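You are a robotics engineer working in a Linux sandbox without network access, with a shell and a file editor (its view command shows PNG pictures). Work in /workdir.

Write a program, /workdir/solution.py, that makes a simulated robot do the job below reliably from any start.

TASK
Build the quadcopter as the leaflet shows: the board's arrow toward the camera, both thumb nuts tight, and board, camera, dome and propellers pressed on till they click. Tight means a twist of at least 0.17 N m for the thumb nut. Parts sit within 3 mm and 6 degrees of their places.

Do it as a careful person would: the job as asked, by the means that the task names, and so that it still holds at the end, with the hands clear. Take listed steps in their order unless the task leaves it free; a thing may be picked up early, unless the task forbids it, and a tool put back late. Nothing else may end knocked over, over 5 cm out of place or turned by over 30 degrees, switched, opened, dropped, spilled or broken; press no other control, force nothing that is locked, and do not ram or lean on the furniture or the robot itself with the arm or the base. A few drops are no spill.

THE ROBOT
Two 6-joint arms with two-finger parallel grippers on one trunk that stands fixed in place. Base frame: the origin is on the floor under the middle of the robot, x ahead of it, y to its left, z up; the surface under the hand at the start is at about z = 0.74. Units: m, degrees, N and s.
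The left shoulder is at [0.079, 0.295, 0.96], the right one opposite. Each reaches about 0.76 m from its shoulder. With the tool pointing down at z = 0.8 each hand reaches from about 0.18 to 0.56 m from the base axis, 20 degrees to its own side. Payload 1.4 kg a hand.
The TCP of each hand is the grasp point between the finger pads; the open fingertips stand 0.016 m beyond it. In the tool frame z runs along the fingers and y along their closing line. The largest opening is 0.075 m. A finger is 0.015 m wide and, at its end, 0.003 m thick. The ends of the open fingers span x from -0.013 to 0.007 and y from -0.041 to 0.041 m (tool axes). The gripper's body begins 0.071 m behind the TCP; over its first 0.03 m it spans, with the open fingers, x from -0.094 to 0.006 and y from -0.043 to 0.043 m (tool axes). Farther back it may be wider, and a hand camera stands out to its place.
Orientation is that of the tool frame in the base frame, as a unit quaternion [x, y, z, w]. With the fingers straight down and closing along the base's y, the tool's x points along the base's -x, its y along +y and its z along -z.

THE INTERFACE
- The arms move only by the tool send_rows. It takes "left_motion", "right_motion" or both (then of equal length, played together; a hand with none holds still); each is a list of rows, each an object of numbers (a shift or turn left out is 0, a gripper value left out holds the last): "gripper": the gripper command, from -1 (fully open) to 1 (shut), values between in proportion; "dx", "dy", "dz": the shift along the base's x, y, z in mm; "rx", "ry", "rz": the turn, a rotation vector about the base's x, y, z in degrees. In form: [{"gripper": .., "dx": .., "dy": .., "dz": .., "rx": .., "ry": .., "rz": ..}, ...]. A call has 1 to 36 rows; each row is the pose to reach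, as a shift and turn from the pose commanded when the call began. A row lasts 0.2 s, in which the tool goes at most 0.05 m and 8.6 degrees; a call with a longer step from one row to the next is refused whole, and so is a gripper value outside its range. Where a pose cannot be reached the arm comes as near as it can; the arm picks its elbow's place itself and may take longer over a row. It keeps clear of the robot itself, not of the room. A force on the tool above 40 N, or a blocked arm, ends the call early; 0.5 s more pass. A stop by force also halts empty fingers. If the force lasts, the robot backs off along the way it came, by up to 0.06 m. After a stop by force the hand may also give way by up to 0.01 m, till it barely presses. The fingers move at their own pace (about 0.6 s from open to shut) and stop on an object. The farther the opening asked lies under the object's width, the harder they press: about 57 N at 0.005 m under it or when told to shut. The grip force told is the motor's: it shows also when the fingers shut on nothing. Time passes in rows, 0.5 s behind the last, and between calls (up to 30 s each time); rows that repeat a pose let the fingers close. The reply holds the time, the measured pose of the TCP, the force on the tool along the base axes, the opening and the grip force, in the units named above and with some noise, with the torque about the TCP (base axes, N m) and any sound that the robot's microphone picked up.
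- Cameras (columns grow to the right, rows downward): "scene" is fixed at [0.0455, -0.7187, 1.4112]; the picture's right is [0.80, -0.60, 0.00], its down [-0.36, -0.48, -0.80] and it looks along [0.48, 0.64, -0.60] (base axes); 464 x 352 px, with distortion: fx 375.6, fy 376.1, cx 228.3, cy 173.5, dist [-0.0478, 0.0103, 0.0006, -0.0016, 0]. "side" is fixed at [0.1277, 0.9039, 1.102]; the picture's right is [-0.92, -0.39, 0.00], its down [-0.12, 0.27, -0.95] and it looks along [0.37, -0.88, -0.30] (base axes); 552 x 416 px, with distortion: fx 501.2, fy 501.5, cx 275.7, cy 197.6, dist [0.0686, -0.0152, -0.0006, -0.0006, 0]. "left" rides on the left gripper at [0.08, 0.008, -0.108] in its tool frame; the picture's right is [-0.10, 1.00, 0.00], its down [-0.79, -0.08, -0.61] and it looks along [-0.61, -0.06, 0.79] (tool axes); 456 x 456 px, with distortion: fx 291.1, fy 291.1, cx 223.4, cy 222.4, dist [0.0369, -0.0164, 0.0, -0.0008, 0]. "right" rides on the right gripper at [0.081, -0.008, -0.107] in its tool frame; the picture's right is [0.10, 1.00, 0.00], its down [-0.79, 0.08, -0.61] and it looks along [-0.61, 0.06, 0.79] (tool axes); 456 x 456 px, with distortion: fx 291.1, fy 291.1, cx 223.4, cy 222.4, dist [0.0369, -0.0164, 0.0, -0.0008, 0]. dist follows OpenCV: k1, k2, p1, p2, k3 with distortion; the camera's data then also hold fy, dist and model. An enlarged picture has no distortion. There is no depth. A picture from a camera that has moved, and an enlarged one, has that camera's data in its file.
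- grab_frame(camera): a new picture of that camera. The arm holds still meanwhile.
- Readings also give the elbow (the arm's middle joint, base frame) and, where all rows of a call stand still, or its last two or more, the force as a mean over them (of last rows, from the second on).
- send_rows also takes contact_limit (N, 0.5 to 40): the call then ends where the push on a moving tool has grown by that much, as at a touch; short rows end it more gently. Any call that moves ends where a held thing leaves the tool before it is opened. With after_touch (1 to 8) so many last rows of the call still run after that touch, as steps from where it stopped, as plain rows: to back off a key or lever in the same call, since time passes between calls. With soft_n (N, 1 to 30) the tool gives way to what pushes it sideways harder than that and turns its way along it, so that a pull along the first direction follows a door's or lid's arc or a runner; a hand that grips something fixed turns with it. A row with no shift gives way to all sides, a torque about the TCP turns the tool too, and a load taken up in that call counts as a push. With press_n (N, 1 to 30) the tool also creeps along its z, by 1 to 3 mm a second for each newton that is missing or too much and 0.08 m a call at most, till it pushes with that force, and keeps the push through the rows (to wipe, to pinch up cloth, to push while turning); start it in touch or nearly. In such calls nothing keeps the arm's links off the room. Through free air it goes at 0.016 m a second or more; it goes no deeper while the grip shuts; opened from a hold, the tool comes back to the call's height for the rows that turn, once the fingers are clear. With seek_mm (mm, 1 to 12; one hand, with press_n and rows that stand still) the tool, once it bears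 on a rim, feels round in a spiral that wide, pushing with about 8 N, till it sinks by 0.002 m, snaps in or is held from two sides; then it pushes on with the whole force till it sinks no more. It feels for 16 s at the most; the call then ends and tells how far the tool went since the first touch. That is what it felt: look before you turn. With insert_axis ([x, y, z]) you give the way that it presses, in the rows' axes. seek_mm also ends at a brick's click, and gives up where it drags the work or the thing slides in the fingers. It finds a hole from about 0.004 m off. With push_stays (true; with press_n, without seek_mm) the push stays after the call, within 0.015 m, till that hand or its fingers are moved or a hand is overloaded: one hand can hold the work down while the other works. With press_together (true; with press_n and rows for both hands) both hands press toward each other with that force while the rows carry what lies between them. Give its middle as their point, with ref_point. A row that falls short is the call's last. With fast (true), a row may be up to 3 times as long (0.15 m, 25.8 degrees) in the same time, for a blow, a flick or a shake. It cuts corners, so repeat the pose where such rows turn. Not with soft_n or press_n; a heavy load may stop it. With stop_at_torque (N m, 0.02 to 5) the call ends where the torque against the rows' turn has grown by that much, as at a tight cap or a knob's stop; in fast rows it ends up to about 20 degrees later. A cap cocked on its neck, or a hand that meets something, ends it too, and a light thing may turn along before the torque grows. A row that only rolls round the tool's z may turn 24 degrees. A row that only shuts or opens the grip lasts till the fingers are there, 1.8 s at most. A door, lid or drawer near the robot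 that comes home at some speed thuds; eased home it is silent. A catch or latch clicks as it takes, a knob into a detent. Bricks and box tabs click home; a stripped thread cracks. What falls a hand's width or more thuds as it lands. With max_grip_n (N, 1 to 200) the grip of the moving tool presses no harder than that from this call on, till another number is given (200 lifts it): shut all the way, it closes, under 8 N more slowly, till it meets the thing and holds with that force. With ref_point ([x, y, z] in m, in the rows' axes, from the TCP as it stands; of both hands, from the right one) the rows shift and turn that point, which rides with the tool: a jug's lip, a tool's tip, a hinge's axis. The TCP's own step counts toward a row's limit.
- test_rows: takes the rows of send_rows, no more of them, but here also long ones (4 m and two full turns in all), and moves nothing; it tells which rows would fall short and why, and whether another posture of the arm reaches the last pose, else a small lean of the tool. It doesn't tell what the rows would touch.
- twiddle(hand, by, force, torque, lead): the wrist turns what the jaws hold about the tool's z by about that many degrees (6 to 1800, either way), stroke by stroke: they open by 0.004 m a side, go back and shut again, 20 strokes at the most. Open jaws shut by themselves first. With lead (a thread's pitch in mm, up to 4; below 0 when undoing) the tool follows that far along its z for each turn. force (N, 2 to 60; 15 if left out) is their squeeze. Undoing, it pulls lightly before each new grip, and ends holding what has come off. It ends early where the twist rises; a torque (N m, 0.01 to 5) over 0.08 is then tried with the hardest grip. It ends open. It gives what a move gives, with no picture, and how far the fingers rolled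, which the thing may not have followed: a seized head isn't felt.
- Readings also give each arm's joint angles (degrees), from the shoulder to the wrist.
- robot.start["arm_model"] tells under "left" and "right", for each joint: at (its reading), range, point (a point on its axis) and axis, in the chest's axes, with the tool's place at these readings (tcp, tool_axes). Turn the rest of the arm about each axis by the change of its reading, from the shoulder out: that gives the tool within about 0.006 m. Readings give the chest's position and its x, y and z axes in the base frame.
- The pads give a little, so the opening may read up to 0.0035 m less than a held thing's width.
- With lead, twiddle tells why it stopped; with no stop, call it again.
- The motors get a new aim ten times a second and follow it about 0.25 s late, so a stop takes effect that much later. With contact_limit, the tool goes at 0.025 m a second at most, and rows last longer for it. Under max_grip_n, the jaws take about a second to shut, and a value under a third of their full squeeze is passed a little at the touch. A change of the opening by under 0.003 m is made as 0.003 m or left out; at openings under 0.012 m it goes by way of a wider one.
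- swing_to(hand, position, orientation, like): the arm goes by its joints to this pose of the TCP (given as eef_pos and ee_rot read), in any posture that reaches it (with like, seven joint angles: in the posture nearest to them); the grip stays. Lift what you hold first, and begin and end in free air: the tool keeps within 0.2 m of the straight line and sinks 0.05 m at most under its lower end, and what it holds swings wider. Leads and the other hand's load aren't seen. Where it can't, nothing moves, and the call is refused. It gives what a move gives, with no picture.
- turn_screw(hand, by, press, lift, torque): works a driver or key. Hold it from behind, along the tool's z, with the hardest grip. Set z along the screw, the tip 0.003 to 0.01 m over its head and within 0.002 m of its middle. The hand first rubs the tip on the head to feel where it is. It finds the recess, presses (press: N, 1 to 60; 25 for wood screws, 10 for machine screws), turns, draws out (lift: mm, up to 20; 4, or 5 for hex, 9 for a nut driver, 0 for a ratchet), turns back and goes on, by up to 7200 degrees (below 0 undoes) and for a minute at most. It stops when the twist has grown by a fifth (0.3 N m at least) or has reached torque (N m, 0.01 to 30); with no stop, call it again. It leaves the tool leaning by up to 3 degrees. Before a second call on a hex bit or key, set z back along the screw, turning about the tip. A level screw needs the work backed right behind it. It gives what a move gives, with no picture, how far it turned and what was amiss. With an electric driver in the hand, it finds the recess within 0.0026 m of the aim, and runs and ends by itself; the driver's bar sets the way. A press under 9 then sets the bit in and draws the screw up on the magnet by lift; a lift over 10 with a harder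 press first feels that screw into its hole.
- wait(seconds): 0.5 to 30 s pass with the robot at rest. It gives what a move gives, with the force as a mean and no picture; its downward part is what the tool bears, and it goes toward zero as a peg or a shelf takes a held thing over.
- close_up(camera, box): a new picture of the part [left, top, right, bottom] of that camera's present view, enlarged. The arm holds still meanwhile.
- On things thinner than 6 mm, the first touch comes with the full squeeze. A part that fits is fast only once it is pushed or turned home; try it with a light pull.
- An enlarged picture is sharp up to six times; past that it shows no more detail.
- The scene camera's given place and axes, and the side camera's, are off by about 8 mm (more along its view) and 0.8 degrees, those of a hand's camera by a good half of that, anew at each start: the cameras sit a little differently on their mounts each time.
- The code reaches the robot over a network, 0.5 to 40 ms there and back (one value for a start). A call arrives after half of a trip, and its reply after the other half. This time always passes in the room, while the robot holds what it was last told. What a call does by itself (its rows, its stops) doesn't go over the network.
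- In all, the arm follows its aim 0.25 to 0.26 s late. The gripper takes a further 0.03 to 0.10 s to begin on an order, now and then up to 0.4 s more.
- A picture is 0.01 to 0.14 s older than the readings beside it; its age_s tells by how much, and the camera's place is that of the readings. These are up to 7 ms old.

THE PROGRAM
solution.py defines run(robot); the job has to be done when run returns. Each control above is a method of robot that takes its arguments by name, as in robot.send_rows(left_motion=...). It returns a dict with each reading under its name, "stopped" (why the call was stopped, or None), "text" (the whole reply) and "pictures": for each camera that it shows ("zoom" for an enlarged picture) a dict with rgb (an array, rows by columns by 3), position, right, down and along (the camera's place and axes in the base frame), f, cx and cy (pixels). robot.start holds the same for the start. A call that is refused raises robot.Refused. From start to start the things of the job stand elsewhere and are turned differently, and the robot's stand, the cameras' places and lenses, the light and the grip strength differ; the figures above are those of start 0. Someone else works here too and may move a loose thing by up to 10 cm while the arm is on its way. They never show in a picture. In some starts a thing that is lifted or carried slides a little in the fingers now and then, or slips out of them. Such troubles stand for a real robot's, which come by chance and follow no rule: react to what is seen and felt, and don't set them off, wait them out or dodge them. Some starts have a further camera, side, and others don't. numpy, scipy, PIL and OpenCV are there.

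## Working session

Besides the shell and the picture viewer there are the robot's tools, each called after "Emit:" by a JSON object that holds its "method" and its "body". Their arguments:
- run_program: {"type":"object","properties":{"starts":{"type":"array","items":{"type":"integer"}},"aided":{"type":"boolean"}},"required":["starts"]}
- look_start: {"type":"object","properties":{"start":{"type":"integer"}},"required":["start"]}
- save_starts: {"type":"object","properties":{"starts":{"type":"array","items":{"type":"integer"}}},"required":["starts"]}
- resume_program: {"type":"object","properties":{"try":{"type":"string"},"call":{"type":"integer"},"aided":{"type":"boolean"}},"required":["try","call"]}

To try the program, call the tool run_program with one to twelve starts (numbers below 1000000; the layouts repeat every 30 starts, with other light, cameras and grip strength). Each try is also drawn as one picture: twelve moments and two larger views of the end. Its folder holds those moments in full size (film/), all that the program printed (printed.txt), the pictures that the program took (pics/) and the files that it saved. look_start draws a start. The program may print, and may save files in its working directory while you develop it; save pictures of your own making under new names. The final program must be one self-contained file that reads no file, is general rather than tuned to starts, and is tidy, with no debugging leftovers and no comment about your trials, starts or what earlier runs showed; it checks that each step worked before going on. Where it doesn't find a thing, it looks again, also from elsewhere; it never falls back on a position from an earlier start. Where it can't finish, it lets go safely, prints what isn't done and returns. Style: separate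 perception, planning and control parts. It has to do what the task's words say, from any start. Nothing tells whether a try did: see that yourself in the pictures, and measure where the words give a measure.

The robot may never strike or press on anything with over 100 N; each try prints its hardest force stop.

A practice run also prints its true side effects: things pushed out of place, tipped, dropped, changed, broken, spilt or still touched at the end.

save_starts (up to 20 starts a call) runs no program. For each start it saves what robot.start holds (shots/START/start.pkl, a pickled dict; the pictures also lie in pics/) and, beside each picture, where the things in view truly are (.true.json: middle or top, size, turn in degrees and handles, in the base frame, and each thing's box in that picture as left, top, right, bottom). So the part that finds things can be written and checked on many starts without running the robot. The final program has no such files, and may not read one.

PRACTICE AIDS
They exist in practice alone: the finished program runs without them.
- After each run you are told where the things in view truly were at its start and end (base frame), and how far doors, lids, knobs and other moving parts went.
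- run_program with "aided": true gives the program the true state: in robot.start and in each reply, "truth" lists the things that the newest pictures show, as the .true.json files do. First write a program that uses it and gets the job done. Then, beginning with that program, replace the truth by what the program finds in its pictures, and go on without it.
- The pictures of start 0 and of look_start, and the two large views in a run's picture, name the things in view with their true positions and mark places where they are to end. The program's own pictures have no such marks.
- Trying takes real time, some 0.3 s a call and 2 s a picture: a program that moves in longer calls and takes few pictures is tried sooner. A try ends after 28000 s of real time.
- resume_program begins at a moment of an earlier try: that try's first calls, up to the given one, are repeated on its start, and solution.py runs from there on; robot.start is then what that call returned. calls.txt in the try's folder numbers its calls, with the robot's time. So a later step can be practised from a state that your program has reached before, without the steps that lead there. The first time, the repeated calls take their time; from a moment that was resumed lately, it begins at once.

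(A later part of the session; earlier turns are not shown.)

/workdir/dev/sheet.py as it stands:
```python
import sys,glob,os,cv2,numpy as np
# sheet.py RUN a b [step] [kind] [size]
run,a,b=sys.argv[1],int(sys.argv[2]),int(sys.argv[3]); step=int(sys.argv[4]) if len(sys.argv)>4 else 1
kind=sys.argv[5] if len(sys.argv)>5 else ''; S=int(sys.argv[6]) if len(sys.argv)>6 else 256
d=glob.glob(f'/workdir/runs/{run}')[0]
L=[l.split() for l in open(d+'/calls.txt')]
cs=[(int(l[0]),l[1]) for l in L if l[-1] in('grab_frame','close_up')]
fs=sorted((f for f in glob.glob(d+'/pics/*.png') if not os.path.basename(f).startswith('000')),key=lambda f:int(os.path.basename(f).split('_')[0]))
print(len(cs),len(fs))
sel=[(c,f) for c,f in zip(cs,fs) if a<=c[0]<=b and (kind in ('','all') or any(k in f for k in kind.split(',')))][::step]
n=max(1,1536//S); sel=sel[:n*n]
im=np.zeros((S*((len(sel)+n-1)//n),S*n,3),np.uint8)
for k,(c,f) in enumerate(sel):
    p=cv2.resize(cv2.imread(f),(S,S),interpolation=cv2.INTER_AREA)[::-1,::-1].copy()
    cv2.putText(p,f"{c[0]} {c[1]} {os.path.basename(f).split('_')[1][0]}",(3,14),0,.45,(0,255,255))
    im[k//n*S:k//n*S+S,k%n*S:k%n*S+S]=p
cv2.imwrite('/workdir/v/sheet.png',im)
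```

```bash
cd /workdir; awk '$1>=1467' runs/064_start238/log.txt | grep -E "askew|try" | head -12 | cut -c1-170; echo; awk '$1>=380' runs/064_start243/log.txt | grep -E "askew.* green|try.*green" | head -12 | cut -c1-170; python3 dev/sheet.py 064_start261 1699 1740 1 all 256
```

```text
1470 1460s askew? teal battery 0 []
1474 1468s askew? teal battery 0 []
1478 1476s askew? teal battery 0 []
1482 1484s askew? teal battery 0 []
1485 1486s askew? teal battery 0 []
1488 1489s askew? teal battery 0 []
1491 1492s askew? teal battery 0 []
1494 1494s askew? teal battery 0 []
1497 1498s askew? teal battery 0 []
1500 1502s askew? teal battery 0 []
1503 1507s askew? teal battery 0 []
1506 1511s askew? teal battery 0 []

383 386s askew? green board 0 []
387 394s askew? green board 0 []
391 401s askew? green board 0 []
396 404s askew? green board 0 []
403 407s askew? green board 0 []
408 411s askew? green board 0 []
411 413s askew? green board 0 []
415 416s askew? green board 0 []
418 420s askew? green board 0 []
421 424s askew? green board 0 []
424 429s askew? green board 0 []
429 433s askew? green board 0 []
964 964
```

View /workdir/v/sheet.png

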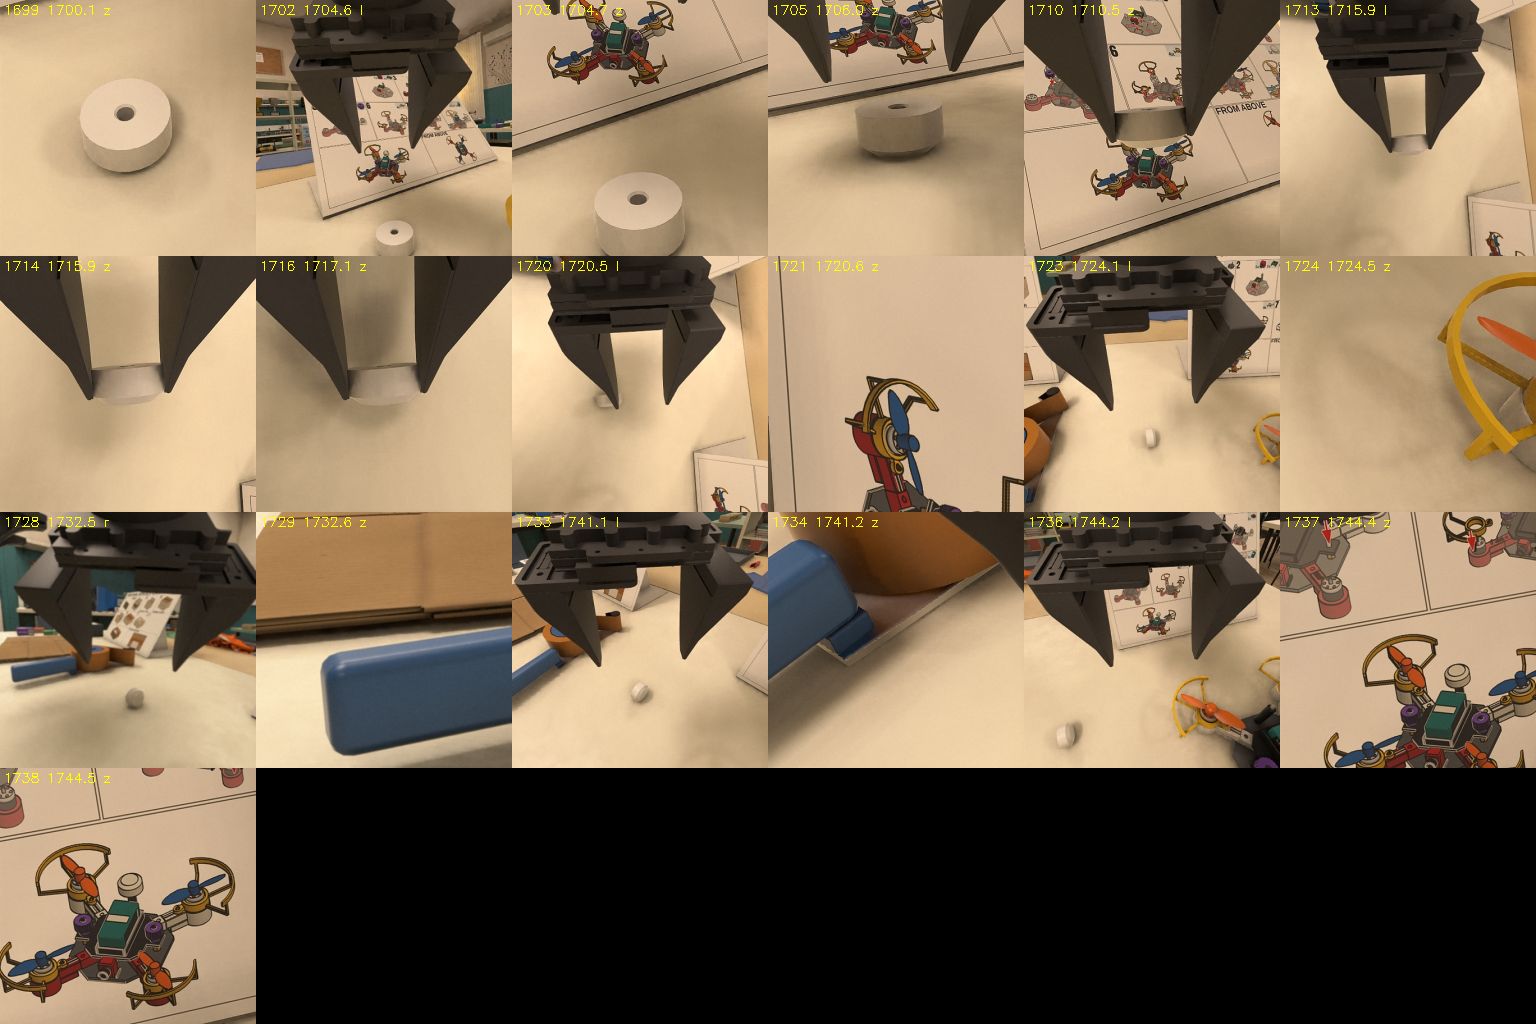

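```bash
cd /workdir; cat src/b_solid.py; cat dev/hooks.py dev/xl.py; cat dev/ed.py
```

```text
# ======================================================================================
# Perception: solid models
# ======================================================================================

# Colours as a share of the table top's red, green and blue.
COLOURS = {
    'table': (0.95, 0.95, 0.95), 'white': (1.0, 1.01, 1.1), 'steel': (0.7, 0.72, 0.8), 'grey': (0.37, 0.4, 0.47),
    'black': (0.17, 0.17, 0.2), 'gripper': (0.25, 0.25, 0.28), 'hole': (0.3, 0.2, 0.22), 'red': (0.8, 0.22, 0.27),
    'orange': (1.05, 0.52, 0.23), 'yellow': (0.95, 0.75, 0.2), 'brass': (0.6, 0.45, 0.15), 'green': (0.18, 0.45, 0.23),
    'teal': (0.2, 0.58, 0.72), 'blue': (0.2, 0.4, 0.87), 'purple': (0.5, 0.3, 0.87),
}
# Brightness and two amplified colour differences.
TO_FEATURE = np.array([[1 / 3, 1 / 3, 1 / 3], [1.2, -1.2, 0], [0.6, 0.6, -1.2]], np.float32)


class Solid:
    """A convex body, given as stacked rings of corners in mm, each counter-clockwise.

    Its edges are 'all' to be seen, only those 'round' its axis, only its 'outline', only its 'top' ring, or 'none'.
    """

    def __init__(self, rings, colour, edges='all'):
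        self.rings = np.asarray(rings, float)
        self.colour, self.edges = colour, edges

    def moved(self, T):
        return Solid(apply(T, self.rings * MM) / MM, self.colour, self.edges)

    def turned(self, yaw):
        return self.moved(place(yaw=yaw))


def prism(outline, z0, z1, colour, edges='all'):
    return Solid([[(x, y, z) for x, y in outline] for z in (z0, z1)], colour, edges)


def rectangle(x0, x1, y0, y1):
    return [(x0, y0), (x1, y0), (x1, y1), (x0, y1)]


def cut_rectangle(a, b, cut):
    return [(-a + cut, -b), (a - cut, -b), (a, -b + cut), (a, b - cut), (a - cut, b), (-a + cut, b), (-a, b - cut),
            (-a, -b + cut)]


def circle(x, y, radius, corners=20, phase=0.0):
    angles = phase * DEG + np.arange(corners) * 2 * math.pi / corners
    return np.c_[x + radius * np.cos(angles), y + radius * np.sin(angles)]


def box(x0, x1, y0, y1, z0, z1, colour, edges='all'):
    return prism(rectangle(x0, x1, y0, y1), z0, z1, colour, edges)


def lathe(x, y, profile, colour, corners=20, edges='round'):
    return Solid([np.c_[circle(x, y, r, corners), np.full(corners, z)] for r, z in profile], colour, edges)


def patch(outline, z, colour):
    return prism(outline, z - 0.05, z + 0.05, colour, 'top')


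def bow(x, inner, outer, start, end, z0, z1, colour, pieces):
    """A ring, or a piece of one, as a row of convex wedges."""
    a = np.linspace(start, end, pieces + 1) * DEG
    ends = [[(x + r * math.cos(t), r * math.sin(t)) for r in (inner, outer)] for t in a]
    return [prism([p[0], p[1], q[1], q[0]], z0, z1, colour) for p, q in zip(ends, ends[1:])]


class Model:
    """Solids joined into one rigid body, with its faces and edges in flat arrays (m)."""

    def __init__(self, solids):
        corners, normals, offsets, edges = [], [], [], []
        self.first_corner, self.first_face = [0], [0]
        for solid in solids:
            rings = solid.rings * MM
            normal, anchor = self._faces(rings)
            rows = self._edges(rings.shape[0], rings.shape[1], solid.edges)
            edges.append(rows + np.array([self.first_corner[-1]] * 2 + [self.first_face[-1]] * 2 + [0]))
            corners.append(rings.reshape(-1, 3))
            normals.append(normal)
            offsets.append(np.sum(normal * anchor, axis=1))
            self.first_corner.append(self.first_corner[-1] + len(corners[-1]))
            self.first_face.append(self.first_face[-1] + len(normal))
        self.corners, self.normals = np.vstack(corners), np.vstack(normals)
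        self.offsets, self.edges = np.concatenate(offsets), np.vstack(edges)
        self.first_corner, self.first_face = np.array(self.first_corner), np.array(self.first_face)
        self.features = np.array([COLOURS[s.colour] for s in solids]) @ TO_FEATURE.T
        bend = np.sum(self.normals[self.edges[:, 2]] * self.normals[self.edges[:, 3]], axis=1)
        self.crease = (self.edges[:, 4] > 0) & (bend < 0.9)

    def joined(self, pieces):
        """This model with others fixed to it, given as (model, pose) pairs."""
        whole = copy.copy(self)
        for model, T in pieces:
            normals, corners, faces = model.normals @ T[:3, :3].T, len(whole.corners), len(whole.normals)
            added = {'corners': apply(T, model.corners), 'normals': normals, 'features': model.features,
                     'edges': model.edges + np.array([corners, corners, faces, faces, 0]), 'crease': model.crease,
                     'first_corner': model.first_corner[1:] + corners, 'first_face': model.first_face[1:] + faces,
                     'offsets': model.offsets + normals @ T[:3, 3]}
            for name, values in added.items():
                setattr(whole, name, np.concatenate([getattr(whole, name), values]))
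        return whole

    def hulls(self, points):
        """Splits an array with a row for each corner into one for each solid."""
        return np.split(points, self.first_corner[1:-1])

    @staticmethod
    def _faces(rings):
        after = np.roll(rings, -1, axis=1)
        sides = np.cross(after[1:] - rings[:-1], rings[1:] - after[:-1]).reshape(-1, 3)
        middles = ((rings[:-1] + rings[1:] + after[:-1] + after[1:]) / 4).reshape(-1, 3)
        bottom, top = (np.cross(rings[k] - rings[k, 0], after[k] - rings[k, 0]).sum(axis=0) for k in (0, -1))
        normals = np.vstack([sides, -bottom, top])
        return (normals / np.linalg.norm(normals, axis=1, keepdims=True),
                np.vstack([middles, rings[0].mean(axis=0), rings[-1].mean(axis=0)]))

    @staticmethod
    def _edges(levels, n, kind):
        """Rows of: two corners, the two faces that meet there, and whether that may show as a crease."""
        rows, bottom = [], (levels - 1) * n
        for k in {'none': [], 'top': [levels - 1]}.get(kind, range(levels)):
            for i in range(n):
                below = bottom if k == 0 else (k - 1) * n + i
                above = bottom + 1 if k == levels - 1 else k * n + i
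                rows.append((k * n + i, k * n + (i + 1) % n, below, above, kind != 'outline'))
                if k < levels - 1:
                    rows.append((k * n + i, (k + 1) * n + i, k * n + (i - 1) % n, k * n + i, kind == 'all'))
        return np.array(rows, int).reshape(-1, 5)

    def cast(self, T, rays):
        """Depth, solid and normal of what rays (x, y at depth 1) meet; T is the model's pose in the camera."""
        depth, solid, normal = np.full(len(rays), np.inf), np.full(len(rays), -1), np.zeros((len(rays), 3))
        seen = apply(T, self.corners)
        flat = seen[:, :2] / np.maximum(seen[:, 2:], 0.005)
        low, high = np.minimum.reduceat(flat, self.first_corner[:-1]), np.maximum.reduceat(flat, self.first_corner[:-1])
        x, y = rays[:, :1], rays[:, 1:]
        ray, body = np.nonzero((x >= low[:, 0]) & (x <= high[:, 0]) & (y >= low[:, 1]) & (y <= high[:, 1]))
        if not len(ray):
            return depth, solid, normal
        normals = self.normals @ T[:3, :3].T
        offsets = self.offsets + normals @ T[:3, 3]
        counts = np.diff(self.first_face)[body]
        starts = np.cumsum(counts) - counts
        face = np.arange(counts.sum()) + np.repeat(self.first_face[body] - starts, counts)
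        which = np.repeat(ray, counts)
        slope = normals[face, 0] * rays[which, 0] + normals[face, 1] * rays[which, 1] + normals[face, 2] + 1e-15
        t = offsets[face] / slope
        entering = np.where(slope < 0, t, -np.inf)
        enter = np.maximum.reduceat(entering, starts)
        leave = np.minimum.reduceat(np.where(slope > 0, t, np.inf), starts)
        through = np.maximum.reduceat(np.where(entering == np.repeat(enter, counts), face, -1), starts)
        hits = np.nonzero((enter < leave) & (enter > 0))[0]
        hits = hits[np.argsort(-enter[hits])]
        depth[ray[hits]], solid[ray[hits]], normal[ray[hits]] = enter[hits], body[hits], normals[through[hits]]
        return depth, solid, normal


def cast_all(bodies, rays):
    """Depth, body, colour features and normal of what each ray meets first among (model, pose) pairs."""
    depth, body, normal = np.full(len(rays), 9.0), np.full(len(rays), -1), np.zeros((len(rays), 3))
    feature = np.tile(TO_FEATURE @ COLOURS['table'], (len(rays), 1))
    for index, (model, T) in enumerate(bodies):
        d, solid, n = model.cast(T, rays)
        nearer = d < depth
        depth[nearer], body[nearer], normal[nearer] = d[nearer], index, n[nearer]
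        feature[nearer] = model.features[solid[nearer]]
    return depth, body, feature, normal


import pickle, os, sys, time, traceback
U=np.array([MM]*3+[DEG]*3)
np.set_printoptions(linewidth=250,suppress=True,precision=2)
class Enough(Exception): pass
class DEV: stop=1e9; calls=0; t=0.0; f=None; n=0; show=True
def fmt(x):
    if isinstance(x,(float,np.floating)): return f'{x:.2f}'
    if isinstance(x,tuple): return '('+' '.join(fmt(y) for y in x)+')'
    if isinstance(x,dict) and 'text' in x:
        extra=[l for l in x['text'].split('\n') if not any(l.startswith(k+':') for k in x if k not in('stopped',))]
        return f"stopped={x.get('stopped')} "+' | '.join(extra)[:700]+' '+' '.join(f"{k}={v}" for k,v in x.items() if k not in('text','pictures','stopped','t') and not k.startswith(('left_','right_','chest')))
    return str(x)
def log(*a):
    if DEV.f is None: DEV.f=open('log.txt','a',buffering=1)
    if a[0]=='Q': a=a[:5]+tuple(' '.join(f'{v:.3f}' for v in x) for x in a[5:])
    if a[0]=='rows': r=a[4]; h=a[1]; a=a+('F',r[h+'_force'],'M',r[h+'_torque'],'w',r[h+'_width'])
    DEV.f.write(f'{DEV.calls} {DEV.t:.0f}s '+' '.join(fmt(x) for x in a)+'\n')
def show(scene,hand,view,tag,extra=()):
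    if not DEV.show: return
    im=np.clip(view.rgb*np.array([190,185,170]),0,255).astype(np.uint8)[:,:,::-1].copy()
    items=scene._around(hand,view)+list(extra)
    for k,(m,T) in enumerate(items):
        o=Outline(view,m,T,[x for j,x in enumerate(items) if j!=k],spacing=4)
        for q,s in zip(view.pixels(apply(T,o.points)).round().astype(int),o.signed): im[q[1],q[0]]=(0,255,0) if s else (255,0,255)
    cv2.putText(im,f'{DEV.calls} {tag}',(4,448),0,.5,(0,255,255))
    cv2.imwrite(f'o{DEV.calls:04d}_{tag}.jpg',im,[1,92,cv2.IMWRITE_JPEG_SAMPLING_FACTOR,cv2.IMWRITE_JPEG_SAMPLING_FACTOR_444])
TRUTH={}
def note_truth(r):
    t=r.get('truth')
    if t and any(x['name']=='quadcopter hub' for x in t) and sum(x['name']=='motor arm' for x in t)==4: TRUTH['all']=t; TRUTH['call']=DEV.calls
def truth_asides():
    if not TRUTH: return ''
    t=TRUTH['all']; h=next(x for x in t if x['name']=='quadcopter hub'); out=[]
    for k in (45,135,225,315):
        a=math.radians(h['yaw']+k); u=np.array([math.cos(a),math.sin(a)]); n=np.array([-u[1],u[0]]); c=np.array(h['centre'][:2]); s=''
        for name,r in (('motor arm',.085),('kit propeller',.118),('rotor guard',.13)):
            for x in t:
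                d=np.array(x['centre'][:2])-c
                if x['name']==name and length(d-r*u)<.012: s+=f" {name.split()[1][0]}{d@n*1000:+.1f}"+(f"({(x['yaw']-h['yaw']-k+180)%360-180:+.0f})" if r<.1 else '')
        out.append(s)
    return f"TRUTH@{TRUTH['call']} hub {h['yaw']}"+' |'.join(out)
class Spy:
    def __init__(s,r): s._r=r; s.start=r.start; s.Refused=r.Refused
    def __getattr__(s,k):
        f=getattr(s._r,k)
        def g(**kw):
            DEV.calls+=1; r=f(**kw); DEV.t=r.get('t',DEV.t); note_truth(r); return r
        return g
class Pk(pickle.Pickler):
    def persistent_id(s,o):
        if isinstance(o,Spy): return 'robot'
        if isinstance(o,type) and globals().get(o.__name__) is o and o.__module__==Spy.__module__: return 'C'+o.__name__
def snap(b,name):
    keep=[h.view for h in b.hands]; b.scene.glimpses=[]
    for h in b.hands:
        h.zoom=None
        if h.view is not None: h.view=copy.copy(h.view); h.view._smooth,h.view._fields,h.view.rgb,h.view.features={},{},None,None
    with open(f'snap_{name}.pkl','wb') as f: Pk(f,2).dump((b,DEV.calls))
    for h,v in zip(b.hands,keep): h.view=v
    log('SNAP',name)
def unsnap(path,robot):
    class Up(pickle.Unpickler):
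        def persistent_load(s,p): return robot if p=='robot' else globals()[p[1:]]
    b,DEV.calls=Up(open(path,'rb')).load(); b.troubles=(Setback,robot.Refused if robot else Setback); return b
def checkpoint(b,shaken=False):
    if b.planner and not shaken:
        t=b.troubles; b.troubles=None; snap(b,str(DEV.calls)); b.troubles=t
        if DEV.calls>DEV.stop: raise Enough
def fresh(b):
    for p in b.scene.parts: p.model=Model(SOLIDS[p.kind](p.colour)); p.lies=lies_of(p.model,p.period)
    b.planner.grips={p.kind:Grips.of_loose(p,upright_holds(p.kind),np.eye(4)) for p in {p.kind:p for p in b.scene.parts}.values()}
    if not hasattr(b,'steps'): b.steps=leaflet(b.scene.hub)
    for st in b.steps:
        for s in st: s.entry,s.rest=np.array(FITS[s.kind])*MM
    for h in b.hands:
        for k,v in dict(clicked=False,pressing=False,balks=0,width=None,zoom=None,swaying=False).items():
            if not hasattr(h,k): setattr(h,k,v)
    for p in b.scene.parts:
        if not hasattr(p,'sought'): p.sought=False
        if not hasattr(p,'dropped'): p.dropped=False
        p.lookalikes=lookalikes_of(p.model)
    if not isinstance(getattr(b.scene,'hints',None),dict): b.scene.hints={str(p):[] for p in b.scene.parts}
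    if not hasattr(b.planner,'failures'): b.planner.failures=[]
    if not hasattr(b.scene,'bare'): b.scene.bare=b.planner.unknown.heights<TABLE
    if not hasattr(b,'running'): b.running={h:[0.08] for h in b.hands}
    if not hasattr(b,'checks'): b.checks=collections.Counter()
    b.arms=b.steps[2]
    return b
def side(robot,p,w=.16,cam='side'):
    pic=robot.start['pictures'].get(cam) or robot.grab_frame(camera=cam)['pictures'][cam]
    robot.start['pictures'][cam]=pic
    q=apply(inv(camera_pose(pic)),p); u=q[:2]/q[2]*pic['f']+(pic['cx'],pic['cy']); r=w/2*pic['f']/q[2]
    z=robot.close_up(camera=cam,box=[int(u[0]-r),int(u[1]-r*.7),int(u[0]+r),int(u[1]+r*.7)])['pictures']['zoom']
    cv2.imwrite(f's{DEV.calls:04d}.jpg',z['rgb'][:,:,::-1])
def remap(b,d):
    """dev: rebuild the table map of an old snapshot from its survey pictures"""
    import glob,json
    fs=sorted(glob.glob(d+'/pics/*.json'))[:120]; js=[json.load(open(f)) for f in fs]; out=[]
    for hand,angles,vote in b.scene.glimpses[:40]:
        c=[(np.abs(hand.linkage.solve(camera_pose(p)@inv(hand.told_mount))-angles).max(),f,p) for f,p in zip(fs,js) if f.endswith(hand.name+'.json')]
        e,f,p=min(c,key=lambda x:x[0])
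        if e<.3: out.append((hand,angles,colour_masks(View(dict(p,rgb=cv2.imread(f[:-4]+'png')[:,:,::-1]),hand.white))['plain']))
    b.scene.glimpses=out; b.scene.map_table(); site=b.planner.site; b.planner=Planner(b.scene); b.planner.site=site
def sub(path, a, b):
    path=path if path[0]=='/' else '/workdir/src/'+path; s=open(path).read()
    assert s.count(a)==1, (path,s.count(a),a)
    open(path,'w').write(s.replace(a,b))
def cut(path, a, b, new):
    """replace from the start of a up to (not including) b"""
    path=path if path[0]=='/' else '/workdir/src/'+path; s=open(path).read()
    assert s.count(a)==1, (path,s.count(a),a)
    i=s.index(a); j=s.index(b,i+1) if b else len(s)
    open(path,'w').write(s[:i]+new+s[j:])
```

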